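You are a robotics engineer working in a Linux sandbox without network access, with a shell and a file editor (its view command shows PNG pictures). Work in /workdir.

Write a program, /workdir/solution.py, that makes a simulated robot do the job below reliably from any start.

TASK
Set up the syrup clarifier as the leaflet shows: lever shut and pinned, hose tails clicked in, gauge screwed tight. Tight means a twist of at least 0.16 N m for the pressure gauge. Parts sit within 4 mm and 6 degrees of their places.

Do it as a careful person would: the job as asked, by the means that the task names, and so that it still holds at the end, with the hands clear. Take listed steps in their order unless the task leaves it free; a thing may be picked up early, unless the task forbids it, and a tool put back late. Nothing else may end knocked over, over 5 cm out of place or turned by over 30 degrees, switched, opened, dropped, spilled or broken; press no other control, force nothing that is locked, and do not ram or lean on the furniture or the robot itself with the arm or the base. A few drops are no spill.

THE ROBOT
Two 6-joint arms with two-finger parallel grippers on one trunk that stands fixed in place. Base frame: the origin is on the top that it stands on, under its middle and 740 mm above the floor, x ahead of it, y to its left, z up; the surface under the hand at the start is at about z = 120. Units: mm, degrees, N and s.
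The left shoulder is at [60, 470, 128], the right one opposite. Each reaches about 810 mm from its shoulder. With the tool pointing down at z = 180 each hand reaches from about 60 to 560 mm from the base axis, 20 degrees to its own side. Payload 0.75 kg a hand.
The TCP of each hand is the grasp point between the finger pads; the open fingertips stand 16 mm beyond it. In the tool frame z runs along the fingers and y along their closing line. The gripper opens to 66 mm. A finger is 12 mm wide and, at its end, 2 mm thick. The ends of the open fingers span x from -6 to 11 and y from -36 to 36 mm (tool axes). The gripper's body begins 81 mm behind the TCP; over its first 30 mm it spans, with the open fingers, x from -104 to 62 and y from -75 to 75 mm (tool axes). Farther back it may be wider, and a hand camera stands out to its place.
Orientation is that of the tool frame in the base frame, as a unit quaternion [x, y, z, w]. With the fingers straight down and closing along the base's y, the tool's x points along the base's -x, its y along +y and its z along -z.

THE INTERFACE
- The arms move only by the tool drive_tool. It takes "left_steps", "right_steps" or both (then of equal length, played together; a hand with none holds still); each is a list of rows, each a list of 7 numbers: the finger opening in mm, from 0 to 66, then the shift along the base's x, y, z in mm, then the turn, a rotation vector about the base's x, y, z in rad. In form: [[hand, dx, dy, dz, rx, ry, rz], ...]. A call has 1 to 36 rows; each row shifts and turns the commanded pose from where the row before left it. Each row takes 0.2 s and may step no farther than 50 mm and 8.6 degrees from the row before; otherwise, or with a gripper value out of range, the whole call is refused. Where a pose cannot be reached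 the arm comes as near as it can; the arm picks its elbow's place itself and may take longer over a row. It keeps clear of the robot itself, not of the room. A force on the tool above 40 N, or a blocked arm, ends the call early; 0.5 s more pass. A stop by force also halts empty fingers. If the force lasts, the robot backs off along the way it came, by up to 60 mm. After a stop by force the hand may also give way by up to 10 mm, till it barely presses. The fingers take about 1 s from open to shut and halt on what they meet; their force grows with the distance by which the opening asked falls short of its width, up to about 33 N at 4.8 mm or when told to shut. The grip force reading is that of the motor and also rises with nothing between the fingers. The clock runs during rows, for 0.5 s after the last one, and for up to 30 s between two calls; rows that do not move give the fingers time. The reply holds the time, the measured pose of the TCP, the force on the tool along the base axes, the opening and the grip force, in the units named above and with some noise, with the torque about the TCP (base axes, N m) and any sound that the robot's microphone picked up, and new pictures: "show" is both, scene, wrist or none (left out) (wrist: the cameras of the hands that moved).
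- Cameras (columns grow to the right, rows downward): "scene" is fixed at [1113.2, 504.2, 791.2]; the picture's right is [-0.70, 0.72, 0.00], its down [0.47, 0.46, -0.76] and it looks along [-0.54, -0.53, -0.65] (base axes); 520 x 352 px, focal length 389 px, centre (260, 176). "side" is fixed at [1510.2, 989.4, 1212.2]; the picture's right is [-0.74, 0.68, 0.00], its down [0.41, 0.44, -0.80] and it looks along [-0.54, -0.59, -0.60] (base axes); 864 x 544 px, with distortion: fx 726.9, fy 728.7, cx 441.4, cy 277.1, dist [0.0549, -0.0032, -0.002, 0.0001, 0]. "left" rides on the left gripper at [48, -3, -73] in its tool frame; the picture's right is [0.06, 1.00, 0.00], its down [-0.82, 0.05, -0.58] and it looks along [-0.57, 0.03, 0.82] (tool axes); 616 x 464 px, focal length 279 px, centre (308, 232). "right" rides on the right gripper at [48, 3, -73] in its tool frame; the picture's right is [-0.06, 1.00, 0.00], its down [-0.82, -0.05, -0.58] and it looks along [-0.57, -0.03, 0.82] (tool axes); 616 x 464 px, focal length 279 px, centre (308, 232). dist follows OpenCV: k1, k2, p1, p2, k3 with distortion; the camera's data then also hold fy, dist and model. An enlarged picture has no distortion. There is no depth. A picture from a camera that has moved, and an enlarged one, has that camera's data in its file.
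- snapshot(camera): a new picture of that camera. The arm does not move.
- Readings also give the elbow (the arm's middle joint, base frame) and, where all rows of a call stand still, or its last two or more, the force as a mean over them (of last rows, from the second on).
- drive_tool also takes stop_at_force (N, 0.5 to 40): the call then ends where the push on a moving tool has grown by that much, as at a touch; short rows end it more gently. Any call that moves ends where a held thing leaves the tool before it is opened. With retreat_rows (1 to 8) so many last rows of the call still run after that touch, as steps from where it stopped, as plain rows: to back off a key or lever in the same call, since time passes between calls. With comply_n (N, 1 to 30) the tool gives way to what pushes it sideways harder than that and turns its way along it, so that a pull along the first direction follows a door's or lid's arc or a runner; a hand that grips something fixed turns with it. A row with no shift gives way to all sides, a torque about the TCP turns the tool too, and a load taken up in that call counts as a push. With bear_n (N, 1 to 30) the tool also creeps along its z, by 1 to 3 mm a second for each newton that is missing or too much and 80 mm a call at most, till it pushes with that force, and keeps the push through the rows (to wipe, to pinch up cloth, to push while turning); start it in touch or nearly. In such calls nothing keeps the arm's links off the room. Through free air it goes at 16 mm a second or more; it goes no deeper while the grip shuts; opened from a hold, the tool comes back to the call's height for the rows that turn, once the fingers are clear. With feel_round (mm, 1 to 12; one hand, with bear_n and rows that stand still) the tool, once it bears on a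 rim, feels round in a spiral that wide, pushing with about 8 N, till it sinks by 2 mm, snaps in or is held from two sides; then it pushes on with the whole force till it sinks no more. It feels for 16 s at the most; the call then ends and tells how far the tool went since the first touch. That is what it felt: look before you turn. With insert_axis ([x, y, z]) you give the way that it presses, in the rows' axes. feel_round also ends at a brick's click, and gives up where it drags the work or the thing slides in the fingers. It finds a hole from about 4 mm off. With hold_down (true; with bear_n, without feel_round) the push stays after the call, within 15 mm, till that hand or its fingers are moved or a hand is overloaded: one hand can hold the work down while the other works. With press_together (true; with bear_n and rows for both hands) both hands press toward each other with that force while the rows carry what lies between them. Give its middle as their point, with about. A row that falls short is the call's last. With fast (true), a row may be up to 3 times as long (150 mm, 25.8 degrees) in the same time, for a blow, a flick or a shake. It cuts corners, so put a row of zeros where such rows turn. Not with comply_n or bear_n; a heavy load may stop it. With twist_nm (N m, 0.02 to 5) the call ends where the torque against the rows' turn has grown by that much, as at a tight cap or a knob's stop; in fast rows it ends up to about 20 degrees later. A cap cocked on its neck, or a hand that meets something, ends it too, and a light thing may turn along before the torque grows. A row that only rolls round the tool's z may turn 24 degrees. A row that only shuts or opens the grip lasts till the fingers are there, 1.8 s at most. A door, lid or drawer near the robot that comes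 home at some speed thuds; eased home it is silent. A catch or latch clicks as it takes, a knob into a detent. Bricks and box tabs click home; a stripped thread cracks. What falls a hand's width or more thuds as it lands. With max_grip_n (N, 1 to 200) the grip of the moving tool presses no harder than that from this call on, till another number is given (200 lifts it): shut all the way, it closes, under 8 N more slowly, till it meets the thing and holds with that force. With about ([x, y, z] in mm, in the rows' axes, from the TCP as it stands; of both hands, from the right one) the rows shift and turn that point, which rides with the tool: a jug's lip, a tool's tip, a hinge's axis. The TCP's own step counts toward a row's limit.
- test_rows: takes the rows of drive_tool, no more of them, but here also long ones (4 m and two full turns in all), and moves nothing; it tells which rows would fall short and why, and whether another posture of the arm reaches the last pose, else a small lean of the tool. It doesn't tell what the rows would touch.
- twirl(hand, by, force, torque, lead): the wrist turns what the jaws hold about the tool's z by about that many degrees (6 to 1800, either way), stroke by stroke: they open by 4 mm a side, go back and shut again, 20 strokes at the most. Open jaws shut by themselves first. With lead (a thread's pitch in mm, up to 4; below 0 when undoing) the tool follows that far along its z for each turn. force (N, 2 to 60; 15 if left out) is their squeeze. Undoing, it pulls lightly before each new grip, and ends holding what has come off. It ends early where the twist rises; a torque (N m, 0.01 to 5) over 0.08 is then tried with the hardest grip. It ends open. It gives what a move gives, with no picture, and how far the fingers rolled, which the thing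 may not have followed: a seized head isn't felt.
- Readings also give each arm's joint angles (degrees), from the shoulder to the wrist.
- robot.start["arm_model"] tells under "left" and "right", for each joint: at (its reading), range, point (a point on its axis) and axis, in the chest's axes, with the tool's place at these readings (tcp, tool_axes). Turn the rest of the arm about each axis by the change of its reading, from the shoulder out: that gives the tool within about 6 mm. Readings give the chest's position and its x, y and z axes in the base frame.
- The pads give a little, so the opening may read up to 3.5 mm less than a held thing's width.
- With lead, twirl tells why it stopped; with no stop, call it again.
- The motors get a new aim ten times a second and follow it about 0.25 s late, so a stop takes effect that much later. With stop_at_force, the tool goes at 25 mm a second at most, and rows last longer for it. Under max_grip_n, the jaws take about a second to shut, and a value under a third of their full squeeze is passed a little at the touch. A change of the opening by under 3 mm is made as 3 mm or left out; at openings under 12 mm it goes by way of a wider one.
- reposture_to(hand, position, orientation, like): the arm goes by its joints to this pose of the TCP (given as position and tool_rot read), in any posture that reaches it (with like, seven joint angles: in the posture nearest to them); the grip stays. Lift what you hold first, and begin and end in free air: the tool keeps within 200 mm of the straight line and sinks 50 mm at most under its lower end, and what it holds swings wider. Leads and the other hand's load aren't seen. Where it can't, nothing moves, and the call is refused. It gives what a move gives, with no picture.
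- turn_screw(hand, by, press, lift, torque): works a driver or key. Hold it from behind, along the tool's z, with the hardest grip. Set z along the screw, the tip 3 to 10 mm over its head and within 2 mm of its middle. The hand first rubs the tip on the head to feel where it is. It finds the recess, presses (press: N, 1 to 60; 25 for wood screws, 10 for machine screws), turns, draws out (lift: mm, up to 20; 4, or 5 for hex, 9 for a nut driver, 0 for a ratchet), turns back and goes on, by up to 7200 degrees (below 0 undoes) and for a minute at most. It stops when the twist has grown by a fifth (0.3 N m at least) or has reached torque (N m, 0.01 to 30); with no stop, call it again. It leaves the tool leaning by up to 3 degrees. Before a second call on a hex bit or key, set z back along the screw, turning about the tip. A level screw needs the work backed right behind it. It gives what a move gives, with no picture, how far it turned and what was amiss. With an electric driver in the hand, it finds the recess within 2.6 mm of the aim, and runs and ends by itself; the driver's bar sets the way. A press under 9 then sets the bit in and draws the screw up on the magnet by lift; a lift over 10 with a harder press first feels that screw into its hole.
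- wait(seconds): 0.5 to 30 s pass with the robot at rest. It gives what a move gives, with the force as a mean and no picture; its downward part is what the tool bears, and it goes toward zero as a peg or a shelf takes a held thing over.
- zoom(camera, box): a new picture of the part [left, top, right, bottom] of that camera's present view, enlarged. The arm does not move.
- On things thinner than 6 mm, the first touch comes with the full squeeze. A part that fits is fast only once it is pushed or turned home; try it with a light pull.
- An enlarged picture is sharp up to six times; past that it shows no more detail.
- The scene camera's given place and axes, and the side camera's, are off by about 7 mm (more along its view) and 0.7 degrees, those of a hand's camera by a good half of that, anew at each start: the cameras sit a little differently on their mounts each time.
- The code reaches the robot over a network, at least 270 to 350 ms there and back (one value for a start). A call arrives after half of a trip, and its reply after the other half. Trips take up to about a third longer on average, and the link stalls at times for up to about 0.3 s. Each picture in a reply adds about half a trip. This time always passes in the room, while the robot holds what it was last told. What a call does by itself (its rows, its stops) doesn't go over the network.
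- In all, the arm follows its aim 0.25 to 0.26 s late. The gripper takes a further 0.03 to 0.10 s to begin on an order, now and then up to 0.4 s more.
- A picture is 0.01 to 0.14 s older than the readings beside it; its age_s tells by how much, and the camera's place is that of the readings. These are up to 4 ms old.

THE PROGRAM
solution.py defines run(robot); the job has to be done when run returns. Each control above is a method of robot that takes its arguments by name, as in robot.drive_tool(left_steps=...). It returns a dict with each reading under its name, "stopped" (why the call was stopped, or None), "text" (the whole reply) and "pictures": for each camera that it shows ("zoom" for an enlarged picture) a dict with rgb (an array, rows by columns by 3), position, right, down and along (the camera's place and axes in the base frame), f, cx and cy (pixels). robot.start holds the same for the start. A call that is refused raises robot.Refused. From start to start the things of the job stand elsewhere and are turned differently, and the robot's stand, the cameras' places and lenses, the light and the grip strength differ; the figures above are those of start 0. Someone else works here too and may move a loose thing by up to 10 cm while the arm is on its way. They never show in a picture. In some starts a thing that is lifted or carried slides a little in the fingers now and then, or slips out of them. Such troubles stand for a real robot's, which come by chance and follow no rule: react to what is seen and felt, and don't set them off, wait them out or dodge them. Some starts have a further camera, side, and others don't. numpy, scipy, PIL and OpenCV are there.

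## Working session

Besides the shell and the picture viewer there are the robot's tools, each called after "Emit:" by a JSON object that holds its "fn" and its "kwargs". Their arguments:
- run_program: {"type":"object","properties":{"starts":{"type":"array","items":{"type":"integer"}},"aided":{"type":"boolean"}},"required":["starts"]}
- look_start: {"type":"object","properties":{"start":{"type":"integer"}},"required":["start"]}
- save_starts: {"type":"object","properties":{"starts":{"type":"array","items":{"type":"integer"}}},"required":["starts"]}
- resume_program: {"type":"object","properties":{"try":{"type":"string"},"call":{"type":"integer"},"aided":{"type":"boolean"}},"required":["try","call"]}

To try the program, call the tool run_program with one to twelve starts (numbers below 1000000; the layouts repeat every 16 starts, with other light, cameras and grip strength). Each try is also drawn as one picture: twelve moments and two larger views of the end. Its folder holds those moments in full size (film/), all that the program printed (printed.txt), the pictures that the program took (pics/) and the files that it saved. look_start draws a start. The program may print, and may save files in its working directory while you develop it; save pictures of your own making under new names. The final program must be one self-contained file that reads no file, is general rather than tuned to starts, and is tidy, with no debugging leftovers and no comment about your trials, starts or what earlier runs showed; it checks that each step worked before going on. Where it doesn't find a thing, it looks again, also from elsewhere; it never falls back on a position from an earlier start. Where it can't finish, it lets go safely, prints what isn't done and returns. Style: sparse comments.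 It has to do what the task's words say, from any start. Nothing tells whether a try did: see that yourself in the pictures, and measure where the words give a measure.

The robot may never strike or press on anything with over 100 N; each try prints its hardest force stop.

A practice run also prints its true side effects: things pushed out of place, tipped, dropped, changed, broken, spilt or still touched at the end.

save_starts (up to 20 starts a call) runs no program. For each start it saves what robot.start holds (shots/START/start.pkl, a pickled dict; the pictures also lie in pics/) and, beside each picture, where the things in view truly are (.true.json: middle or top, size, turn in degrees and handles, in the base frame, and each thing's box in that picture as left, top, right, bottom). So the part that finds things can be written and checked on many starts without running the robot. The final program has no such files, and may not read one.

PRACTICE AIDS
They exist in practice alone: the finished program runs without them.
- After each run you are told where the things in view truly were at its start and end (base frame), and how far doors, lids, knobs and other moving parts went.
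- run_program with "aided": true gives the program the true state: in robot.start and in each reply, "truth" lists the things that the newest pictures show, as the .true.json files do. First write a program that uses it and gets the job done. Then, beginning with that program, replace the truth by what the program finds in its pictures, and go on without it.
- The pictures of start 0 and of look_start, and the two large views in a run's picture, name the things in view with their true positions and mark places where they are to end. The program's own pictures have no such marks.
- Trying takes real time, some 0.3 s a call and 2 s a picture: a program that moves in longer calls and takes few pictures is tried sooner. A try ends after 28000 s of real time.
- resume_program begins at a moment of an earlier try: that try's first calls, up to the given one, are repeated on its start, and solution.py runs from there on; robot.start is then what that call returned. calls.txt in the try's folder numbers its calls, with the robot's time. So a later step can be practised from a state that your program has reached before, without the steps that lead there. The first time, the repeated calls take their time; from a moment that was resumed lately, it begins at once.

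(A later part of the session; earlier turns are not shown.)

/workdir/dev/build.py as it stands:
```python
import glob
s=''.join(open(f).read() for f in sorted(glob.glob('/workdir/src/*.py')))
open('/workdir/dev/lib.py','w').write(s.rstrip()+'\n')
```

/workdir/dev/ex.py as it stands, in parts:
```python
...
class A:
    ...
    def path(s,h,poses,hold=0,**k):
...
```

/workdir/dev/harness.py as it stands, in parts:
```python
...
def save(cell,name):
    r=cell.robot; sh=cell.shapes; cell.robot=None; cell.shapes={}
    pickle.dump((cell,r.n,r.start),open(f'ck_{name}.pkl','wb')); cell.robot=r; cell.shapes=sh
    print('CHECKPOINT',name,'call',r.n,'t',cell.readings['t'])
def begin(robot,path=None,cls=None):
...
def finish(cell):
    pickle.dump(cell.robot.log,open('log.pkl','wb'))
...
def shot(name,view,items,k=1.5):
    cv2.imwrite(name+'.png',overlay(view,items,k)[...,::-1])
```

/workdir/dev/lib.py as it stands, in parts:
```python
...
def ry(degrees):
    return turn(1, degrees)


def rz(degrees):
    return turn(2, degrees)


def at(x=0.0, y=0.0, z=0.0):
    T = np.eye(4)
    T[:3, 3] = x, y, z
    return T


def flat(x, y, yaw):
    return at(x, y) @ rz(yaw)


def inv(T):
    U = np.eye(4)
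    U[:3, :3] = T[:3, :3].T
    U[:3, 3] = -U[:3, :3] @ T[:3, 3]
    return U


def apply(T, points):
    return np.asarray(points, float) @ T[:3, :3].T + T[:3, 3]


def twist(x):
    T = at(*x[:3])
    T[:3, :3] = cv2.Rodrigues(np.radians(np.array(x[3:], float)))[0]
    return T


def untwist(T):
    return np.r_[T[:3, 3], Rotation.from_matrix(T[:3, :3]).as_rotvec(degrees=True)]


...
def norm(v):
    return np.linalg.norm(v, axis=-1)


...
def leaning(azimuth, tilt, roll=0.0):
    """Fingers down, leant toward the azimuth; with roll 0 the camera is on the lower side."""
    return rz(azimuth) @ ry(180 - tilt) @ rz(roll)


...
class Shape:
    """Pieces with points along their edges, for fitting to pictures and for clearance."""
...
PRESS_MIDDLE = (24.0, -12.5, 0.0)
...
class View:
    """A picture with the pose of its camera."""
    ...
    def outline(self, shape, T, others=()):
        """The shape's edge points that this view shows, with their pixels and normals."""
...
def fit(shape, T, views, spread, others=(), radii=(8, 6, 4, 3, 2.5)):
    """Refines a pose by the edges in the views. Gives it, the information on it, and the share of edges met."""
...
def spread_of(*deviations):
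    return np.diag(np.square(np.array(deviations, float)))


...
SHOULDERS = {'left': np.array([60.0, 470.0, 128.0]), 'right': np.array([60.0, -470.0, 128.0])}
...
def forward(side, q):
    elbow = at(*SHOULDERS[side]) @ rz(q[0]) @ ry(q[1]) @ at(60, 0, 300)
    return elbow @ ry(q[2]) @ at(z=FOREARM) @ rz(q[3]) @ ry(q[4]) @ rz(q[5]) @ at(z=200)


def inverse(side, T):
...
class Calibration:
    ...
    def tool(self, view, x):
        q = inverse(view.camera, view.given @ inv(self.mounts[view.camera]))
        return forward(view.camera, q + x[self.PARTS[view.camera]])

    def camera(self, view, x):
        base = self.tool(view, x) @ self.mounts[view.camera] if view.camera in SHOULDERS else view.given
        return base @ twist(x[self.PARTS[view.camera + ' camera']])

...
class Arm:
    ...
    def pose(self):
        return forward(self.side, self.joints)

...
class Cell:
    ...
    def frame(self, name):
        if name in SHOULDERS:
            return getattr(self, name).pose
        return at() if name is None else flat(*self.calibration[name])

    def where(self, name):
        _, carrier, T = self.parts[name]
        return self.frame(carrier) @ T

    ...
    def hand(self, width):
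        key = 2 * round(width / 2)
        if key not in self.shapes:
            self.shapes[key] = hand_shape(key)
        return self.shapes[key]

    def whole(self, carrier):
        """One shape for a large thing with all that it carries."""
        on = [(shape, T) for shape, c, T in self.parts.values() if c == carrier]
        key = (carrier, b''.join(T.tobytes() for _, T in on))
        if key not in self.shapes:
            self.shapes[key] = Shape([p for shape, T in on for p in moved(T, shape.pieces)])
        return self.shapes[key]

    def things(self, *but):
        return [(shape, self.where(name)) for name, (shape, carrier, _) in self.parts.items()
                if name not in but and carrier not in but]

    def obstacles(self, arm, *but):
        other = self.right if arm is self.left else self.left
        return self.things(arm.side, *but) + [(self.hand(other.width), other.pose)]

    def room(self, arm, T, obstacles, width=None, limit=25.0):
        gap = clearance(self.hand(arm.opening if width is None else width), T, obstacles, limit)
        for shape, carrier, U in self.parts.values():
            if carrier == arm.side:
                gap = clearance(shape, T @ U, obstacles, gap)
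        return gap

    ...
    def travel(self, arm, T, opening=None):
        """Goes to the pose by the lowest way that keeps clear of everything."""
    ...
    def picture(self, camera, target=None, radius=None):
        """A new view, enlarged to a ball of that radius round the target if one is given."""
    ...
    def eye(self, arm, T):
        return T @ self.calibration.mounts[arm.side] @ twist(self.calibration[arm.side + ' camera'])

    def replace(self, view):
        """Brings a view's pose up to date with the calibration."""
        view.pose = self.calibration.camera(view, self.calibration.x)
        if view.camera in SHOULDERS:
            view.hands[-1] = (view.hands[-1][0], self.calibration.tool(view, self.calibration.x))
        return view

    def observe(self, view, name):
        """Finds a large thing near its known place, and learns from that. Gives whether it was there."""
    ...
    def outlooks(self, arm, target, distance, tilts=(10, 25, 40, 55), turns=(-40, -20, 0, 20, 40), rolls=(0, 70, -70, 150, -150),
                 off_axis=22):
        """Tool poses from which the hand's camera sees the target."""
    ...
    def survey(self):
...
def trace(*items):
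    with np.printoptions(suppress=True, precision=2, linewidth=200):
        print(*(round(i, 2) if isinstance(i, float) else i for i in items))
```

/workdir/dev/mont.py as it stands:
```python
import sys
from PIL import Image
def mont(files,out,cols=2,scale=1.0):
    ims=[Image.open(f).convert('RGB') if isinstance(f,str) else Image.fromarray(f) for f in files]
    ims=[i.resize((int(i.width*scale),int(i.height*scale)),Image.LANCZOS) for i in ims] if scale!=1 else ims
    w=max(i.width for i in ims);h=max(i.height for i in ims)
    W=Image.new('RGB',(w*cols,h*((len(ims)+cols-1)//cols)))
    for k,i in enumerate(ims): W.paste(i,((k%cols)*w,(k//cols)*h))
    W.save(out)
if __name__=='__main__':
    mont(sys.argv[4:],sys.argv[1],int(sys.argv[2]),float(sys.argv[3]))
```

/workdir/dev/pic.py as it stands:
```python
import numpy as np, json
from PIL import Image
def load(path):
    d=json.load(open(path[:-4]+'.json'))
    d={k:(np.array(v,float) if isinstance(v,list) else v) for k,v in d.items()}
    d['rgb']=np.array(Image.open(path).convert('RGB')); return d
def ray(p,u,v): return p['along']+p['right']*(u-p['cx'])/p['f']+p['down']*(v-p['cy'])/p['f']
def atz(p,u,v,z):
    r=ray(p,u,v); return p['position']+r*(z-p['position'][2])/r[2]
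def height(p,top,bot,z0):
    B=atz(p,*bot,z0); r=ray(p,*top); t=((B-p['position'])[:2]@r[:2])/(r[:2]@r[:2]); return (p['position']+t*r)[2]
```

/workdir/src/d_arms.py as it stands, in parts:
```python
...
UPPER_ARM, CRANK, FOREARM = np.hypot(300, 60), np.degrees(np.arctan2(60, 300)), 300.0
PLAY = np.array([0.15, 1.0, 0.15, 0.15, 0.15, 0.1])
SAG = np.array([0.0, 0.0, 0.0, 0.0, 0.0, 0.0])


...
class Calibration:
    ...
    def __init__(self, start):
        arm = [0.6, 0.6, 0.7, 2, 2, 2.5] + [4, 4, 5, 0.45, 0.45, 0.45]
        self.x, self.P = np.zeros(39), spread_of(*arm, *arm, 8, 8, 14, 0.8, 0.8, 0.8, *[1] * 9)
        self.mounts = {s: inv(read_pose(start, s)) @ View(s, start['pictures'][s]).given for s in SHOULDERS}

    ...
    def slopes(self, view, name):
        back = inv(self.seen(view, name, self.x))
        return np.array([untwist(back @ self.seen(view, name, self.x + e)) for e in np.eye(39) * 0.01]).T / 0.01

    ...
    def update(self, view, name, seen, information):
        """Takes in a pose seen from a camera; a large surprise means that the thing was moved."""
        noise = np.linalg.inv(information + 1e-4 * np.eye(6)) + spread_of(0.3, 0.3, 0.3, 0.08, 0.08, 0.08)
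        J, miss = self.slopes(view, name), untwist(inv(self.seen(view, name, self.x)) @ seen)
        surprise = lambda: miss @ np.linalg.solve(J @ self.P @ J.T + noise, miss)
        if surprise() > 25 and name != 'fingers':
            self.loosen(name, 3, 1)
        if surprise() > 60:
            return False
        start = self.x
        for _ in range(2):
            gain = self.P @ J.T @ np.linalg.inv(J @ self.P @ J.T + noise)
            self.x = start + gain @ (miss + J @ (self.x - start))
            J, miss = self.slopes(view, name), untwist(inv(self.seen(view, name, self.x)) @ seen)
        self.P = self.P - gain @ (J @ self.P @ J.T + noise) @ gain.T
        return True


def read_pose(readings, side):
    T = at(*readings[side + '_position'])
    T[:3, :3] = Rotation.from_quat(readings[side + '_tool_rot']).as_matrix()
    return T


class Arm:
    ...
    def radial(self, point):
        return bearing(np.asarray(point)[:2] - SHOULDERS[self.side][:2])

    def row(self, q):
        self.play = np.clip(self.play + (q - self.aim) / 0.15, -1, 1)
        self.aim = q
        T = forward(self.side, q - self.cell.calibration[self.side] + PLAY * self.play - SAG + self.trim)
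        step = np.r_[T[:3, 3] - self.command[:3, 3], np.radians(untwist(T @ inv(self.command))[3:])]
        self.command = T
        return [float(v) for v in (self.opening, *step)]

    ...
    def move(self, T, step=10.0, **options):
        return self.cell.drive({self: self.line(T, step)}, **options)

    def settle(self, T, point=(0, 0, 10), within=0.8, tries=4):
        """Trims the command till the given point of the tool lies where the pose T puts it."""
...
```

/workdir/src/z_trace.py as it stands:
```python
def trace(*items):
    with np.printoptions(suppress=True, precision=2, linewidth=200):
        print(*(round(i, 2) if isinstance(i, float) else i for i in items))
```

```bash
cd /workdir; cat > dev/t11.py <<'EOF'
from harness import *
from pic import load
import glob,sys
from scipy.optimize import least_squares
np.set_printoptions(suppress=True,linewidth=200,precision=2)
def measures(run):
    cell,n,start=pickle.load(open(f'runs/{run}/ck_survey.pkl','rb')); cal=cell.calibration; M=[]
    fs=sorted(f for f in glob.glob(f'runs/{run}/pics/*.png') if ('left' in f or 'right' in f) and '/000' not in f)[2:]
    pics=[(f.split('_')[-1][:-4],load(f)) for f in fs]
    if run.endswith('start0'): pics+=[(e['h'],e['pic']) for e in pickle.load(open('runs/008_start0/log.pkl','rb')) if e['tag']=='pose'][::2]
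    for h,p in pics:
        v=View(h,p); v.pose=cal.camera(v,cal.x); v.hands=[(Shape(cell.hand(66).pieces[5:],20),cal.tool(v,cal.x))]
        for name in ('press','rack','tray'):
            sh=cell.whole(name); T=cell.frame(name); 
            if norm(T[:3,3]-v.pose[:3,3])>430 or len(v.outline(sh,T,cell.things(name))[0])<250: continue
            U,H,s=fit(sh,T,[v],spread_of(8,8,8,2,2,2),cell.things(name),radii=(10,8,6,4,3,2.5,2.5))
            if s>.6: M.append((v,name,inv(v.pose)@U,H,s)); 
        v.image=None; v.rgb=None; v.hands=[]
    return cal,M
if __name__=='__main__':
    pickle.dump({r:measures(r) for r in ('011_start5','011_start0','011_start8')},open('dev/meas.pkl','wb'))
EOF
python3 dev/t11.py; cat > dev/t12.py <<'EOF'
from t11 import *
D=pickle.load(open('dev/meas.pkl','rb'))
def torques(side,q):
    T=forward(side,q); s=SHOULDERS[side]; e=(at(*s)@rz(q[0])@ry(q[1])@at(60,0,300))[:3,3]; w=T[:3,3]-200*T[:3,2]; m=T[:3,3]-110*T[:3,2]-10*T[:3,0]
    ax=lambda i:untwist(forward(side,q+np.eye(6)[i]*.01)@inv(T))[3:]/.01
    t=lambda i,o,L:sum(ax(i)@np.cross(x-o,[0,0,-1.])*k for x,k in L)/300
    return np.array([0,t(1,s,[((s+e)/2,.8),((e+w)/2,.9),(m,1)]),t(2,e,[((e+w)/2,.9),(m,1)]),t(3,w,[(m,3)]),t(4,w,[(m,3)]),0])
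for run,(cal,M) in D.items():
  Q=[inverse(v.camera,v.given@inv(cal.mounts[v.camera])) for v,*_ in M]; G=[torques(m[0].camera,q) for m,q in zip(M,Q)]
  W=[np.linalg.cholesky(np.linalg.inv(np.linalg.inv(m[3])+spread_of(.3,.3,.3,.08,.08,.08))).T for m in M]
  for useg in (0,1):
    sd=np.r_[[1.5,.7,.7,2,2,2.5,4,4,5,.45,.45,.45]*2,[1e3]*15,[1]*6]
    def res(x,raw=False):
        r=[]
        for (v,name,seen,H,s),q,g,w in zip(M,Q,G,W):
            h=v.camera; C=forward(h,q+x[cal.PARTS[h]]+useg*g*x[39:])@cal.mounts[h]@twist(x[cal.PARTS[h+' camera']])
            e=untwist(inv(inv(C)@flat(*x[cal.PARTS[name]]))@seen); r.append(e if raw else w@e)
        return np.array(r) if raw else np.r_[np.concatenate(r),x/sd]
    s=least_squares(res,np.r_[cal.x,np.zeros(6)],loss='soft_l1',f_scale=2); x=s.x; r=res(x,True)
    print(run,len(M),'chi',(s.fun[:-45]**2).mean().round(2),'rms',r.std(0),'\n  L',x[:12],'\n  R',x[12:24],'g',x[39:],'\n  press',apply(flat(*x[30:33]),PRESS_MIDDLE)[:2],x[32],x[33:36],apply(flat(*x[36:39]),(0,75,0))[:2],x[38])
    if useg==0:
        for nm in ('press','rack','tray'):
            k=[i for i,m in enumerate(M) if m[1]==nm]; print('    ',nm,len(k),r[k].mean(0),r[k].std(0))
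EOF
python3 dev/t12.py
```

```text
011_start5 16 chi 1.43 rms [0.35 0.86 0.3  0.23 0.23 0.27] 
  L [-1.98  0.09  0.05  3.22 -1.36 -2.25  1.89  1.46 -0.97  0.03  0.18  0.02] 
  R [-0.19 -0.06  0.4  -1.45  2.13 -0.14 -0.56 -2.35 -3.98 -0.31  0.04  0.03] g [0. 0. 0. 0. 0. 0.] 
  press [463.88  -2.5 ] 88.2456099133766 [ 490.14 -304.76   86.13] [374.95 375.33] 86.73824722119629
     press 7 [ 0.06 -0.18 -0.08 -0.12  0.03  0.13] [0.28 0.52 0.24 0.24 0.19 0.34]
     rack 5 [ 0.29 -0.67 -0.08 -0.29 -0.14  0.11] [0.36 1.32 0.34 0.25 0.12 0.23]
     tray 4 [-0.19 -0.09 -0.31 -0.06  0.3  -0.04] [0.24 0.19 0.28 0.09 0.11 0.02]
011_start5 16 chi 1.39 rms [0.36 0.82 0.25 0.23 0.23 0.28] 
  L [-1.98  0.15  0.23  3.22 -1.31 -2.25  1.94  1.56 -0.93  0.04  0.2   0.03] 
  R [-0.2  -0.04  0.66 -1.45  2.14 -0.13 -0.59 -2.27 -3.97 -0.31  0.04  0.03] g [-0.    0.   -0.19 -0.02  0.12  0.  ] 
  press [463.88  -2.59] 88.22932680078975 [ 490.23 -304.8    86.13] [375.19 375.3 ] 86.7447491965622
011_start0 39 chi 0.64 rms [0.51 0.82 0.8  0.14 0.15 0.06] 
  L [ 0.13  0.31 -0.63 -1.71 -0.66  2.25 -0.26  5.32  7.04 -0.54 -0.23 -0.07] 
  R [ 0.12  0.11 -0.09 -1.86  1.14  2.54 -1.37 -0.81  1.72 -0.17  0.04  0.14] g [0. 0. 0. 0. 0. 0.] 
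  press [541.43  -0.22] 89.60181160682492 [ 558.3  -300.08   89.64] [499.72 357.19] 74.42116754911372
     press 18 [ 0.1   0.05  0.04  0.02 -0.07  0.01] [0.41 0.34 0.38 0.13 0.2  0.06]
     rack 17 [ 0.15  0.37  0.38 -0.01 -0.    0.  ] [0.64 1.15 1.11 0.15 0.06 0.04]
     tray 4 [ 0.01 -0.07 -0.16 -0.13 -0.15 -0.  ] [0.19 0.36 0.28 0.1  0.12 0.07]
011_start0 39 chi 0.64 rms [0.51 0.82 0.8  0.14 0.15 0.05] 
  L [ 0.13  0.25 -0.5  -1.71 -0.67  2.25 -0.27  5.35  6.94 -0.54 -0.23 -0.07] 
  R [ 0.12  0.06  0.03 -1.86  1.13  2.55 -1.36 -0.79  1.66 -0.17  0.04  0.14] g [ 0.    0.02 -0.07 -0.04 -0.01  0.  ] 
  press [541.39  -0.23] 89.59894066587566 [ 558.24 -300.08   89.64] [499.63 357.16] 74.43069022621141
011_start8 15 chi 1.52 rms [0.39 0.42 0.41 0.25 0.37 0.35] 
  L [ 0.86  0.32 -0.29 -1.33  2.56 -1.49  1.34  3.51 -3.83  0.21 -0.25 -0.25] 
  R [ 0.7  -0.07  0.25 -0.58 -0.62 -2.89  0.85  4.17  0.32 -0.08 -0.   -0.11] g [0. 0. 0. 0. 0. 0.] 
  press [488.35 -37.01] -92.62219434432832 [ 550.98 -345.34   97.89] [479.45 297.2 ] 90.50957914130979
     press 7 [-0.25 -0.17  0.21  0.08  0.22 -0.18] [0.47 0.59 0.36 0.28 0.5  0.48]
     rack 4 [ 0.02 -0.06  0.04 -0.09 -0.03  0.  ] [0.07 0.11 0.02 0.22 0.01 0.04]
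     tray 4 [-0.01 -0.04 -0.56  0.03 -0.04  0.02] [0.36 0.13 0.04 0.16 0.11 0.11]
011_start8 15 chi 1.46 rms [0.34 0.34 0.41 0.25 0.37 0.34] 
  L [ 0.83  0.18 -0.29 -1.33  2.52 -1.5   1.29  3.45 -3.68  0.21 -0.25 -0.25] 
  R [ 0.7  -0.24  0.3  -0.57 -0.66 -2.89  0.72  4.16  0.37 -0.08  0.01 -0.1 ] g [-0.    0.03  0.05 -0.07  0.01  0.  ] 
  press [488.01 -37.14] -92.64378616737508 [ 550.7  -345.49   97.9 ] [479.27 296.96] 90.49125523350425
```

```bash
cd /workdir; cat >> dev/t12.py <<'EOF'
    if useg==0 and run!='011_start0':
        for m,q,e in zip(M,Q,r): print('      ',m[0].camera,m[1],round(m[4],2),q.round(),e,np.sqrt(np.linalg.inv(m[3]).diagonal()))
EOF
python3 dev/t12.py | grep -E "^       "; cat runs/011_start8/pics/012_right.json 2>/dev/null | head -30; ls runs/011_start8/pics | grep png | tr '\n' ' '
```

```text
       right rack 0.8 [23.  2. 88. -0. 82.  1.] [ 0.1   0.01 -0.29  0.06 -0.02  0.03] [0.13 0.12 0.13 0.07 0.07 0.04]
       right press 0.78 [ 55. -20. 145. -72.  41. 106.] [ 0.65 -1.36 -0.3  -0.65  0.34  0.95] [0.74 0.78 0.41 0.23 0.31 0.29]
       right rack 0.77 [ 55. -20. 145. -72.  41. 106.] [-0.1   0.13  0.1  -0.5  -0.09 -0.1 ] [0.08 0.18 0.1  0.1  0.05 0.08]
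       right rack 0.81 [  1. -27. 145.  68.  33. -18.] [ 0.14 -0.05 -0.51 -0.24 -0.15  0.06] [0.11 0.19 0.1  0.09 0.06 0.06]
       right rack 0.78 [  48.  -17.  129.  -59.   41. -126.] [ 0.37 -0.15 -0.18 -0.16 -0.08  0.01] [0.11 0.16 0.12 0.09 0.07 0.05]
       right press 0.78 [ 71.  30.  63. -35.  69. 138.] [-0.31  0.22 -0.01  0.03 -0.08 -0.  ] [0.13 0.18 0.15 0.07 0.09 0.1 ]
       right press 0.9 [  66.   31.   56.  -32.   71. -149.] [-0.05 -0.14 -0.35  0.04 -0.11 -0.02] [0.14 0.11 0.16 0.06 0.09 0.05]
       right press 0.89 [ 32.  32.  54.  35.  72. 150.] [ 0.15 -0.04 -0.21  0.01 -0.27  0.19] [0.17 0.14 0.2  0.07 0.08 0.05]
       right rack 0.65 [ 32.  32.  54.  35.  72. 150.] [ 0.94 -3.31  0.47 -0.63 -0.38  0.55] [0.7  0.66 1.05 0.24 0.28 0.23]
       left tray 0.74 [-20. -11. 115.   0.  67.  -1.] [-0.13 -0.25 -0.61 -0.1   0.3  -0.03] [0.16 0.17 0.31 0.14 0.16 0.09]
       left tray 0.73 [  32.  -11.  151.  -81.   52. -160.] [-0.53 -0.3   0.15 -0.06  0.47 -0.03] [0.3  0.16 0.16 0.09 0.14 0.12]
       left tray 0.77 [-39. -18. 131.  34.  45. 149.] [-0.25  0.06 -0.36 -0.17  0.15 -0.01] [0.13 0.18 0.34 0.14 0.21 0.12]
       left tray 0.73 [  9.  -2. 112. -29.  65. 148.] [ 0.14  0.14 -0.42  0.08  0.27 -0.08] [0.26 0.14 0.29 0.12 0.13 0.12]
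       left press 0.73 [ -70.   32.   59.   33.   74. -136.] [-0.04  0.37  0.44 -0.25  0.04 -0.13] [0.13 0.2  0.15 0.07 0.06 0.07]
       left press 0.73 [-45.  36.  40.  -5.  83. 155.] [ 0.1  -0.14 -0.02 -0.07  0.02 -0.06] [0.17 0.11 0.19 0.06 0.1  0.05]
       left press 0.8 [ -23.   26.   76.  -59.   65. -125.] [-0.06 -0.15 -0.08  0.06  0.25 -0.01] [0.16 0.12 0.14 0.07 0.07 0.05]
       right rack 0.76 [15.  6. 84.  0. 82.  1.] [-0.04 -0.13  0.03  0.07 -0.02  0.01] [0.12 0.14 0.15 0.08 0.07 0.04]
       right rack 0.71 [ -16.  -14.  141.   77.   40. -104.] [-0.03 -0.14  0.05 -0.32 -0.03 -0.03] [0.12 0.22 0.1  0.11 0.06 0.08]
       right rack 0.69 [ 44. -13. 142. -76.  41. 111.] [-0.01 -0.09  0.07 -0.29 -0.02  0.07] [0.1  0.22 0.11 0.11 0.06 0.09]
       right rack 0.85 [  45.    4.  106.  -58.   66. -112.] [ 0.14  0.13  0.04  0.17 -0.06 -0.03] [0.12 0.16 0.12 0.09 0.06 0.05]
       right press 0.86 [ 48.  34.  43.  -1.  82. 155.] [-0.09  0.2   0.09  0.01  0.07  0.07] [0.12 0.11 0.19 0.07 0.07 0.05]
       right press 0.72 [  41.   33.   43.    2.   81. -150.] [ 0.2   0.1  -0.2   0.11  0.02 -0.04] [0.19 0.19 0.21 0.1  0.12 0.05]
       right press 0.87 [ 33.   3. 106.  54.  33.  85.] [-0.4  -0.13 -0.13  0.02  0.28  0.12] [0.21 0.11 0.16 0.06 0.09 0.06]
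       left tray 0.72 [-23.  14.  85.   0.  72.  -0.] [ 0.29 -0.22 -0.63  0.06  0.06 -0.01] [0.18 0.15 0.3  0.13 0.16 0.08]
       left tray 0.72 [  -2.    2.  124.  -76.   31. -107.] [-0.41 -0.12 -0.52 -0.16 -0.03 -0.1 ] [0.2  0.14 0.24 0.1  0.13 0.1 ]
       left tray 0.76 [-45.   2. 124.  78.  31. 110.] [-0.3   0.04 -0.53 -0.03  0.04  0.19] [0.12 0.21 0.29 0.11 0.17 0.1 ]
       left press 0.72 [ -20.   42.   38.   -6.   92. -166.] [-1.25 -0.68  0.59  0.73  1.42 -1.34] [2.62 2.31 2.33 0.77 0.8  0.62]
       left tray 0.73 [ -20.   42.   38.   -6.   92. -166.] [ 0.4   0.13 -0.56  0.26 -0.23  0.  ] [0.13 0.13 0.32 0.17 0.18 0.09]
       left press 0.8 [ -71.   46.   36.   36.   77. -129.] [ 0.25 -1.34  0.8  -0.04 -0.05 -0.04] [0.12 0.19 0.14 0.08 0.06 0.1 ]
       left press 0.86 [ -54.   11.   95.   10.   17. -159.] [-0.14  0.55  0.42 -0.05 -0.11  0.03] [0.14 0.12 0.17 0.07 0.07 0.05]
       left press 0.88 [-47.  11.  96.  -8.  17. 163.] [-0.33  0.11 -0.09 -0.24 -0.05 -0.05] [0.16 0.11 0.16 0.07 0.06 0.05]
000_left.png 000_right.png 000_scene.png 000_side.png 003_left.png 007_right.png 008_zoom.png 009_zoom.png 010_zoom.png 012_zoom.png 014_right.png 017_right.png 020_right.png 023_right.png 027_right.png 032_right.png 036_right.png 040_left.png 043_left.png 048_left.png 052_left.png 055_left.png 057_left.png 061_left.png 064_zoom.png 
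```

```bash
cd /workdir; python3 - <<'EOF'
s=open('src/d_arms.py').read()
s=s.replace("""        for _ in range(2):
            gain = self.P @ J.T @ np.linalg.inv(J @ self.P @ J.T + noise)
            self.x = start + gain @ (miss + J @ (self.x - start))
            J, miss = self.slopes(view, name), untwist(inv(self.seen(view, name, self.x)) @ seen)
        self.P = self.P - gain @ (J @ self.P @ J.T + noise) @ gain.T
""","""        for _ in range(2):
            J, miss = self.slopes(view, name), untwist(inv(self.seen(view, name, self.x)) @ seen)
            gain = self.P @ J.T @ np.linalg.inv(J @ self.P @ J.T + noise)
            self.x = start + gain @ (miss + J @ (self.x - start))
        rest = np.eye(39) - gain @ J
        self.P = rest @ self.P @ rest.T + gain @ noise @ gain.T
""").replace("arm = [0.6, 0.6, 0.7,","arm = [1.2, 0.6, 0.7,").replace("spread_of(0.3, 0.3, 0.3, 0.08, 0.08, 0.08)","spread_of(0.45, 0.45, 0.45, 0.13, 0.13, 0.1)")
open('src/d_arms.py','w').write(s)
EOF
cat > dev/t13.py <<'EOF'
from harness import *
import sys
np.set_printoptions(suppress=True,linewidth=200,precision=2)
for run in sys.argv[1:]:
    log=pickle.load(open(f'runs/{run}/log.pkl','rb'))
    for h in SHOULDERS:
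        synced=False; A=[]
        for e in log:
            if e['name']=='reposture_to' and e['k']['hand']==h: synced=True; continue
            if synced and h in e['sides']:
                q=inverse(h,read_pose(e['r'],h)); c=inverse(h,e[h]['cmd']); A.append((q-c,e[h]['play'],q))
                print(run,h[0],q.round(),q-c,e[h]['play'].round(1))
EOF
python3 dev/t13.py 011_start5 011_start8
```

```text
011_start5 l [-20. -11. 115.   0.  67.  -1.] [ 0.04  0.25 -0.53 -0.1   0.79 -0.2 ] [-1.  1.  1.  1. -1. -1.]
011_start5 l [  22.  -24.  144.  -65.   55. -130.] [-0.04  0.75 -0.18  0.82  0.46 -0.13] [ 1. -1.  1. -1. -1. -1.]
011_start5 l [  32.  -11.  151.  -81.   52. -161.] [-0.01  0.05 -0.03  0.26  0.07  0.29] [ 1.  1.  1. -1. -1. -1.]
011_start5 l [ -0. -29. 143. -29.  49. -20.] [ 0.13  0.71  1.05  0.05 -0.05 -0.43] [-1. -1. -1.  1. -1.  1.]
011_start5 l [-35. -32. 133.  28.  45. 132.] [ 0.22  0.83  1.25 -0.16 -0.   -0.4 ] [-1. -1. -1.  1. -1.  1.]
011_start5 l [-39. -18. 131.  34.  45. 149.] [-0.02  0.02  0.64 -0.48  0.29  0.19] [-1.  1. -1.  1. -1.  1.]
011_start5 l [  8.  -3. 113. -29.  65. 147.] [-0.14 -0.15  1.03  0.24 -0.17 -0.17] [ 1.  1. -1. -1.  1. -1.]
011_start5 l [ -70.   28.   59.   33.   74. -136.] [-0.03  0.14  0.63 -0.12  0.   -0.38] [-1.  1. -1.  1.  1. -1.]
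011_start5 l [ -70.   32.   59.   33.   74. -136.] [-0.15  0.29  0.57 -0.15  0.01 -0.6 ] [-1.  1. -1.  1.  1. -1.]
011_start5 l [-49.  35.  43.   1.  82. 111.] [-0.13  0.55  0.69  0.12 -0.08 -0.19] [ 1.  1. -1. -1.  1.  1.]
011_start5 l [-45.  35.  40.  -5.  83. 155.] [-0.08  0.36  1.22 -0.04 -0.24 -0.26] [ 1.  1. -1. -1.  1.  1.]
011_start5 l [-30.  24.  64. -41.  71. -34.] [-0.08  2.04  0.13  0.31  0.22  0.45] [ 1. -1.  1. -1. -1. -1.]
011_start5 l [ -23.   26.   76.  -59.   65. -125.] [-0.02  0.45 -0.02  0.47  0.43 -0.14] [ 1.  1.  1. -1. -1. -1.]
011_start5 l [  4. -25. 102.  -3.  99.   4.] [-0.26  0.72  0.08 -0.14 -0.18 -0.43] [ 1. -1.  1.  1.  1.  1.]
011_start5 r [23.  2. 88. -0. 82.  1.] [0.03 0.22 0.7  0.05 0.33 0.58] [ 1.  1. -1. -1. -1. -1.]
011_start5 r [ 55. -20. 145. -72.  41. 106.] [-0.27  0.88 -0.02  0.49  0.14 -0.16] [ 1. -1.  1. -1. -1.  1.]
011_start5 r [  2. -27. 145.  67.  33. -17.] [ 0.3   0.77  0.5  -0.85  0.05  0.69] [-1. -1.  1.  1. -1. -1.]
011_start5 r [  42.  -18.  131.  -41.   40. -111.] [-0.39  0.11  0.94  0.22 -0.04  0.25] [ 1.  1. -1. -1.  1. -1.]
011_start5 r [  48.  -17.  129.  -59.   41. -126.] [-0.28  0.1   1.04  0.33 -0.28  0.43] [ 1.  1. -1. -1.  1. -1.]
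011_start5 r [ 66.  20.  77. -40.  63.  82.] [-0.13  0.32  1.25 -0.11 -0.16  0.04] [ 1.  1. -1.  1.  1.  1.]
011_start5 r [ 71.  30.  63. -35.  69. 138.] [-0.28  0.16  1.21  0.17 -0.45 -0.43] [ 1.  1. -1.  1.  1.  1.]
011_start5 r [ 67.  31.  57. -33.  71. -84.] [ 0.04  0.89  0.7   0.27 -0.04  0.07] [-1.  1. -1.  1.  1. -1.]
011_start5 r [  66.   31.   56.  -32.   71. -149.] [ 0.04  0.7   0.99  0.11 -0.42  0.62] [-1.  1. -1.  1.  1. -1.]
011_start5 r [45. 27. 55. 10. 72. 36.] [ 0.16  1.97  1.08 -0.32 -0.43 -0.35] [-1. -1. -1.  1.  1.  1.]
011_start5 r [ 32.  32.  54.  35.  72. 150.] [ 0.14  0.3   0.51 -0.37 -0.28 -0.14] [-1.  1. -1.  1.  1.  1.]
011_start5 r [  5. -24. 102.   1.  95.   6.] [ 0.2   1.    0.15  0.2  -0.47  0.49] [-1. -1.  1. -1.  1. -1.]
011_start8 l [-23.  14.  85.   0.  72.  -1.] [-0.19  1.87  0.03  0.04  0.35 -0.14] [ 1.  -1.   1.   0.6 -1.   1. ]
011_start8 l [  -2.    2.  124.  -76.   31. -107.] [ 0.01  0.26  0.24 -0.01  0.15  0.18] [ 1.  1.  1. -1. -1. -1.]
011_start8 l [-25.  -9. 124.   8.  32.  11.] [ 0.2   1.28  0.09 -0.01  0.25 -0.3 ] [-1. -1.  1.  1. -1.  1.]
011_start8 l [-45.   1. 124.  78.  31. 111.] [-0.08 -0.12  0.54 -0.41 -0.08  0.17] [-1.  1.  1.  1. -1.  1.]
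011_start8 l [-31.  25.  75.  30.  66. -49.] [-0.27  0.34  1.05  0.31 -0.48  0.23] [ 1.  1. -1. -1.  1. -1.]
011_start8 l [ -20.   42.   39.   -6.   92. -166.] [-0.03  0.55  0.53  0.05  0.05  0.23] [ 1.  1. -1. -1.  1. -1.]
011_start8 l [ -71.   46.   37.   36.   77. -129.] [ 0.09  0.92 -0.09 -0.34  0.21  0.18] [-1.  1. -1.  1. -1.  1.]
011_start8 l [ -54.   11.   95.    9.   17. -158.] [-0.07  1.92 -0.3  -0.48  0.9   0.82] [ 1. -1.  1. -1. -1. -1.]
011_start8 l [-49.  11.  96.  -4.  16.  75.] [-0.24  1.44  0.39  0.41  0.16 -0.11] [ 1. -1.  1. -1. -1.  1.]
011_start8 l [-47.  11.  96.  -8.  16. 162.] [-0.35  1.37  0.32  0.82  0.18 -1.08] [ 1. -1.  1. -1. -1.  1.]
011_start8 l [  1. -25. 102.   1.  95.   4.] [-0.26  0.81  0.13 -0.1  -0.28  0.27] [ 1. -1.  1.  1.  1. -1.]
011_start8 r [15.  6. 84.  0. 82.  1.] [-0.05  0.25  1.09 -0.    0.08  0.4 ] [ 1.  1. -1.  1. -1. -1.]
011_start8 r [ -16.  -14.  141.   77.   40. -103.] [-0.25  1.16 -0.13 -0.7   0.66  0.23] [-1. -1.  1.  1. -1. -1.]
011_start8 r [ 44. -13. 141. -76.  41. 110.] [-0.13  0.29  0.56  0.34 -0.06 -0.17] [ 1.  1. -1. -1.  1.  1.]
011_start8 r [  46.    4.  106.  -58.   65. -111.] [-0.16  0.08  1.15 -0.   -0.51  0.49] [ 1.  1. -1.  1.  1. -1.]
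011_start8 r [ 47.  25.  61. -17.  77.  78.] [-0.08  0.49  0.66 -0.12  0.24 -0.28] [ 1.  1. -1.  1.  1.  1.]
011_start8 r [ 48.  33.  43.  -1.  82. 156.] [-0.11  0.34  0.87 -0.24  0.04 -0.  ] [ 1.  1. -1.  1.  1.  1.]
011_start8 r [ 43.  21.  44.   1.  81. -53.] [-0.    1.88  0.58 -0.13  0.1   0.19] [-1. -1.  1.  1. -1. -1.]
011_start8 r [  42.   33.   44.    2.   81. -150.] [-0.04  0.96 -0.52 -0.02  0.39  0.04] [-1.  1.  1.  1. -1. -1.]
011_start8 r [35.  9. 93. 42. 43. 34.] [-0.02  1.74  0.17 -0.25  0.34 -0.47] [-1. -1.  1.  1. -1.  1.]
011_start8 r [ 33.   3. 106.  54.  33.  85.] [-0.08  1.55  0.25  0.39  0.15 -0.97] [-1. -1.  1.  1. -1.  1.]
011_start8 r [  4. -25. 103.   0.  98.   8.] [-0.2   0.88  0.89  0.31 -0.2  -0.01] [-1. -1. -1. -1.  1. -1.]
```

```bash
cd /workdir; cat > dev/t13.py <<'EOF'
from harness import *
import sys
np.set_printoptions(suppress=True,linewidth=200,precision=2)
A=[]
for run in sys.argv[1:]:
    log=pickle.load(open(f'runs/{run}/log.pkl','rb'))
    for h in SHOULDERS:
        synced=False
        for e in log:
            if e['name']=='reposture_to' and e['k']['hand']==h: synced=True; continue
            if synced and h in e['sides'] and not e['r']['stopped']:
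                T=read_pose(e['r'],h); q=inverse(h,T); c=inverse(h,e[h]['cmd']); r=norm((T[:3,3]-110*T[:3,2]-SHOULDERS[h])[:2])/600
                A.append(np.r_[q-c,e[h]['play'],r])
A=np.array(A)
for j in range(6):
    X=np.c_[np.ones(len(A)),A[:,6+j],A[:,12]-1,A[:,6+j]*(A[:,12]-1)]
    for k in (2,4):
        b=np.linalg.lstsq(X[:,:k],A[:,j],rcond=None)[0]; print(j,b,(A[:,j]-X[:,:k]@b).std().round(2),end='   ')
    print()
EOF
python3 dev/t13.py 011_start5 011_start8 011_start0
```

```text
0 [-0.04 -0.12] 0.14   0 [-0.02 -0.08  0.07  0.14] 0.13   
1 [ 0.83 -0.5 ] 0.36   1 [ 1.35 -0.79  1.52 -0.6 ] 0.19   
2 [ 0.46 -0.32] 0.3   2 [ 0.46 -0.18 -0.07  0.46] 0.28   
3 [ 0.04 -0.19] 0.29   3 [-0.02 -0.05 -0.17  0.43] 0.28   
4 [ 0.03 -0.19] 0.23   4 [ 0.08 -0.19  0.18  0.03] 0.22   
5 [-0.   -0.23] 0.3   5 [ 0.03 -0.21  0.12  0.09] 0.3   
```

```bash
cd /workdir; python3 - <<'EOF'
s=open('src/d_arms.py').read()
s=s.replace("""PLAY = np.array([0.15, 1.0, 0.15, 0.15, 0.15, 0.1])
SAG = np.array([0.0, 0.0, 0.0, 0.0, 0.0, 0.0])
""","")
s=s.replace("""        T = forward(self.side, q - self.cell.calibration[self.side] + PLAY * self.play - SAG + self.trim)
""","""        out = norm((apply(forward(self.side, q), (0, 0, -110)) - SHOULDERS[self.side])[:2]) / 600
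        play = np.array([0.12, 0.2 + 0.6 * out, 0.3, 0.2, 0.2, 0.2])
        sag = np.array([0, 1.5 * out - 0.15, 0.45, 0, 0, 0])
        T = forward(self.side, q - self.cell.calibration[self.side] + play * self.play - sag + self.trim)
""")
open('src/d_arms.py','w').write(s)
EOF
python3 dev/build.py; cat > solution.py <<'EOF'
import sys; sys.path.insert(0,'/workdir/dev')
from harness import *
def run(robot):
    c=begin(robot); V=[]
    try:
        c.survey(); save(c,'survey')
        trace(c.calibration.x)
        a=c.left; obs=c.obstacles(a)
        for name,tg,rad,n in (('pan',np.array([560,229,25.]),95,6),('pin',np.array([388,267,19.]),30,3),('gauge',apply(c.where('gauge'),(0,-15,20)),55,3)):
            P=[T for T in c.outlooks(a,tg,190,tilts=(5,25,45,60),turns=(-80,-50,-25,0,25,50,80),rolls=(0,),off_axis=8) if c.room(a,T,obs,limit=50)>=25]
            got=[]
            for i in range(n):
                T=max(P,key=lambda T:min([norm(c.eye(a,T)[:3,3]-g) for g in got]+[1e3+T[2,3]])); got.append(c.eye(a,T)[:3,3])
                c.travel(a,T); c.observe(c.picture('left'),'tray'); v=c.picture('left',tg,rad); V.append((name,v))
        pickle.dump((V,c.frame('tray')),open('views.pkl','wb'))
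        rs=np.random.RandomState(0)
        for i in range(8):
            p=apply(c.frame('press'),(rs.uniform(-60,60),rs.uniform(-50,50),200))
            T=at(*p)@leaning(a.radial(p)+rs.uniform(-20,20),45)
            c.travel(a,at(z=30)@T); a.move(T,8); o=[apply(a.pose,(0,0,10))-apply(T,(0,0,10))]
            for k in range(4):
                a.settle(T,within=0.3,tries=1); o.append(apply(a.pose,(0,0,10))-apply(T,(0,0,10)))
            for k in range(2):
                T=at(z=-8)@T; a.move(T,4); o.append(apply(a.pose,(0,0,10))-apply(T,(0,0,10)))
            trace(*[x.round(1) for x in o])
    finally: finish(c)
EOF
```

```text
(no output)
```

Emit:
{"fn": "run_program", "kwargs": {"starts": [5]}}

```text
start 5: the program ran to its end; ended at 336 s after 151 calls; force stops 0; side effects: none; picture: runs/012_start5/film.png
truly, at the start (base frame, mm): syrup clarifier middle [468.0, 3.0, 71.0], turned 89.0 degrees; filter pad middle [504.0, -181.0, 80.0], turned 87.0 degrees; hollow frame middle [495.0, -348.0, 80.0], turned 87.0 degrees; filter pad middle [502.0, -214.0, 80.0], turned 87.0 degrees; ribbed plate middle [493.0, -381.0, 80.0], turned 87.0 degrees; filter pad middle [500.0, -247.0, 80.0], turned 87.0 degrees; hollow frame middle [497.0, -314.0, 80.0], turned 87.0 degrees; filter pad middle [498.0, -281.0, 80.0], turned 87.0 degrees; end plate middle [491.0, -415.0, 80.0], turned 87.0 degrees; drip pan middle [559.0, 229.0, 30.0], turned 72.0 degrees; lock pin middle [386.0, 269.0, 19.0], turned 163.0 degrees; hose tail middle [481.0, 374.0, 53.0], turned 87.0 degrees; hose tail middle [431.0, 376.0, 53.0], turned 87.0 degrees; pressure gauge middle [372.0, 379.0, 65.0], turned 87.0 degrees; clarifier leaflet middle [199.0,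 18.0, 133.0], turned 89.0 degrees; cam lever middle [450.0, 104.0, 103.0], turned to 0.0 degrees (shut 0.0, open 120.0)
truly, at the end (base frame, mm): syrup clarifier middle [468.0, 3.0, 71.0], turned 89.0 degrees; filter pad middle [504.0, -181.0, 80.0], turned 87.0 degrees; hollow frame middle [495.0, -348.0, 80.0], turned 87.0 degrees; filter pad middle [502.0, -214.0, 80.0], turned 87.0 degrees; ribbed plate middle [493.0, -381.0, 80.0], turned 87.0 degrees; filter pad middle [500.0, -247.0, 80.0], turned 87.0 degrees; hollow frame middle [497.0, -314.0, 80.0], turned 87.0 degrees; filter pad middle [498.0, -281.0, 80.0], turned 87.0 degrees; end plate middle [491.0, -415.0, 80.0], turned 87.0 degrees; drip pan middle [559.0, 229.0, 30.0], turned 72.0 degrees; lock pin middle [386.0, 269.0, 19.0], turned 163.0 degrees; hose tail middle [481.0, 374.0, 53.0], turned 87.0 degrees; hose tail middle [431.0, 376.0, 53.0], turned 87.0 degrees; pressure gauge middle [372.0, 379.0, 65.0], turned 87.0 degrees; cam lever middle [450.0, 104.0, 103.0], turned to 0.0 degrees (shut 0.0, open 120.0); clarifier leaflet middle [199.0, 18.0, 133.0], turned 89.0 degrees
truly, parts that move: cam lever turns from 0 (shut) to 120 (open) degrees: 0 at the start, 0 to 0 on the way, 0 at the end
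 -0.48 -0.05  0.05 -0.05]
observe press left False 0.79 [ 3.71 -2.07  1.3  -0.34 -0.15 -0.1 ]
observe press left False 0.75 [ 1.44 -1.16  0.38 -0.19  0.08  0.04]
observe press left False 0.82 [ 0.24 -0.49  0.32 -0.07  0.34  0.06]
CHECKPOINT survey call 50 t 171.1
[  -1.92    0.06    0.04    3.25   -1.34   -1.97    1.78    1.07   -0.82    0.04    0.31   -0.13   -0.27   -0.05    0.35   -1.43    2.12   -0.26   -0.3    -2.5    -3.9    -0.3    -0.01    0.09
  -29.27  -12.26    0.36   -0.23    0.63    0.43  451.58  -26.16   88.2   490.72 -305.11   86.06  450.    371.78   86.72]
observe tray left False 0.43 [ 1.07 -0.09 -0.18  0.01 -0.03 -0.01]
observe tray left True 0.48 [ 1.16  1.56 -0.03  0.   -0.    0.02]
observe tray left False 0.53 [ 0.94  1.11 -1.26 -0.08 -0.22 -0.17]
observe tray left False 0.08 [ 0.03  0.02 -0.04  0.01 -0.01  0.  ]
observe tray left True 0.39 [-13.71   2.02   2.01  -0.18   0.48  -2.03]
observe tray left False 0.8 [-0.48  1.51 -1.15 -0.02 -0.09 -0.03]
observe tray left False 0.79 [ 0.35  1.56 -0.37  0.06 -0.05  0.  ]
observe tray left False 0.41 [ 0.62  0.43 -0.43  0.   -0.08 -0.06]
observe tray left True 0.4 [ 0.89  0.8  -0.15  0.   -0.03 -0.02]
observe tray left False 0.74 [ 0.6  -0.97 -0.48 -0.05 -0.06  0.03]
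observe tray left False 0.78 [-0.11 -0.92  0.15 -0.07 -0.09 -0.01]
observe tray left False 0.79 [ 0.39 -0.43 -0.61 -0.01  0.13 -0.01]
observe tray left False 0.72 [-0.32 -0.73 -0.82 -0.17  0.16 -0.05]
observe tray left False 0.87 [-1.11 -1.15 -0.33 -0.23 -0.12 -0.19]
observe tray left False 0.8 [-0.42 -0.67 -0.18 -0.19  0.32  0.1 ]
[0.2 0.1 1.4] [ 0.1 -0.3 -1. ] [-0.2 -0.3 -1.5] [ 1.1  0.8 -1.1] [ 0.6  0.7 -0.9] [0.1 0.8 1.4] [-0.2 -0.1  4.4]
[0.3 1.1 0.4] [-0.8  0.2  0.1] [-0.9  0.1 -0.2] [1.5 0.2 0. ] [ 0.6  0.4 -1.3] [ 0.1 -0.5  1.9] [1.2 0.3 1.1]
[-0.1  0.5  2.6] [-0.3 -0.  -0.2] [-0.9 -0.5 -1. ] [ 0.9  0.2 -0. ] [1.3 0.1 0.5] [1.1 0.7 0.6] [ 1.3 -0.4  1. ]
[-0.6  0.1  1.5] [ 0.4  0.5 -1. ] [ 0.4  0.6 -1.9] [ 0.1  0.6 -2.2] [ 0.2 -1.3  3.9] [ 0.1 -1.4  3.9] [-0.3 -1.8  4.1]
[-0.6 -0.6  1.8] [-0.7  0.  -0.5] [-0.8  0.2 -1.1] [-0.1  0.9 -1.9] [0.8 0.5 0.7] [ 1.3 -0.5  3.4] [ 1.  -1.4  3. ]
[ 1.1  0.9 -3.8] [-0.6 -0.4 -0.6] [-0.2 -0.1  1. ] [0.2 0.1 3. ] [-0.6 -0.5 -3.1] [-1.4  0.2 -2.1] [-1.5 -0.1 -1.8]
[-0.6  0.5  1.5] [-0.5 -0.2 -0.4] [-0.8 -1.7 -2.2] [ 0.2  0.9 -3. ] [0.5 0.9 0.7] [ 0.3 -0.1  6.1] [-0.2 -0.4  4.5]
[ 0.4 -0.   1.7] [ 0.2 -0.2 -1. ] [-1.  -0.2 -1.2] [-1.2  0.5 -0.3] [1.7 1.2 0.3] [1.5 0.6 1.4] [ 1.9 -0.9  1.7]
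```

```bash
cd /workdir
cat > dev/t14.py <<'EOF'
from harness import *
from mont import mont
V,tray=pickle.load(open('runs/012_start5/views.pkl','rb'))
mont([v.rgb for n,v in V],'pics/m.png',4,.78)
EOF
python3 dev/t14.py && echo ok
```

```text
ok
```

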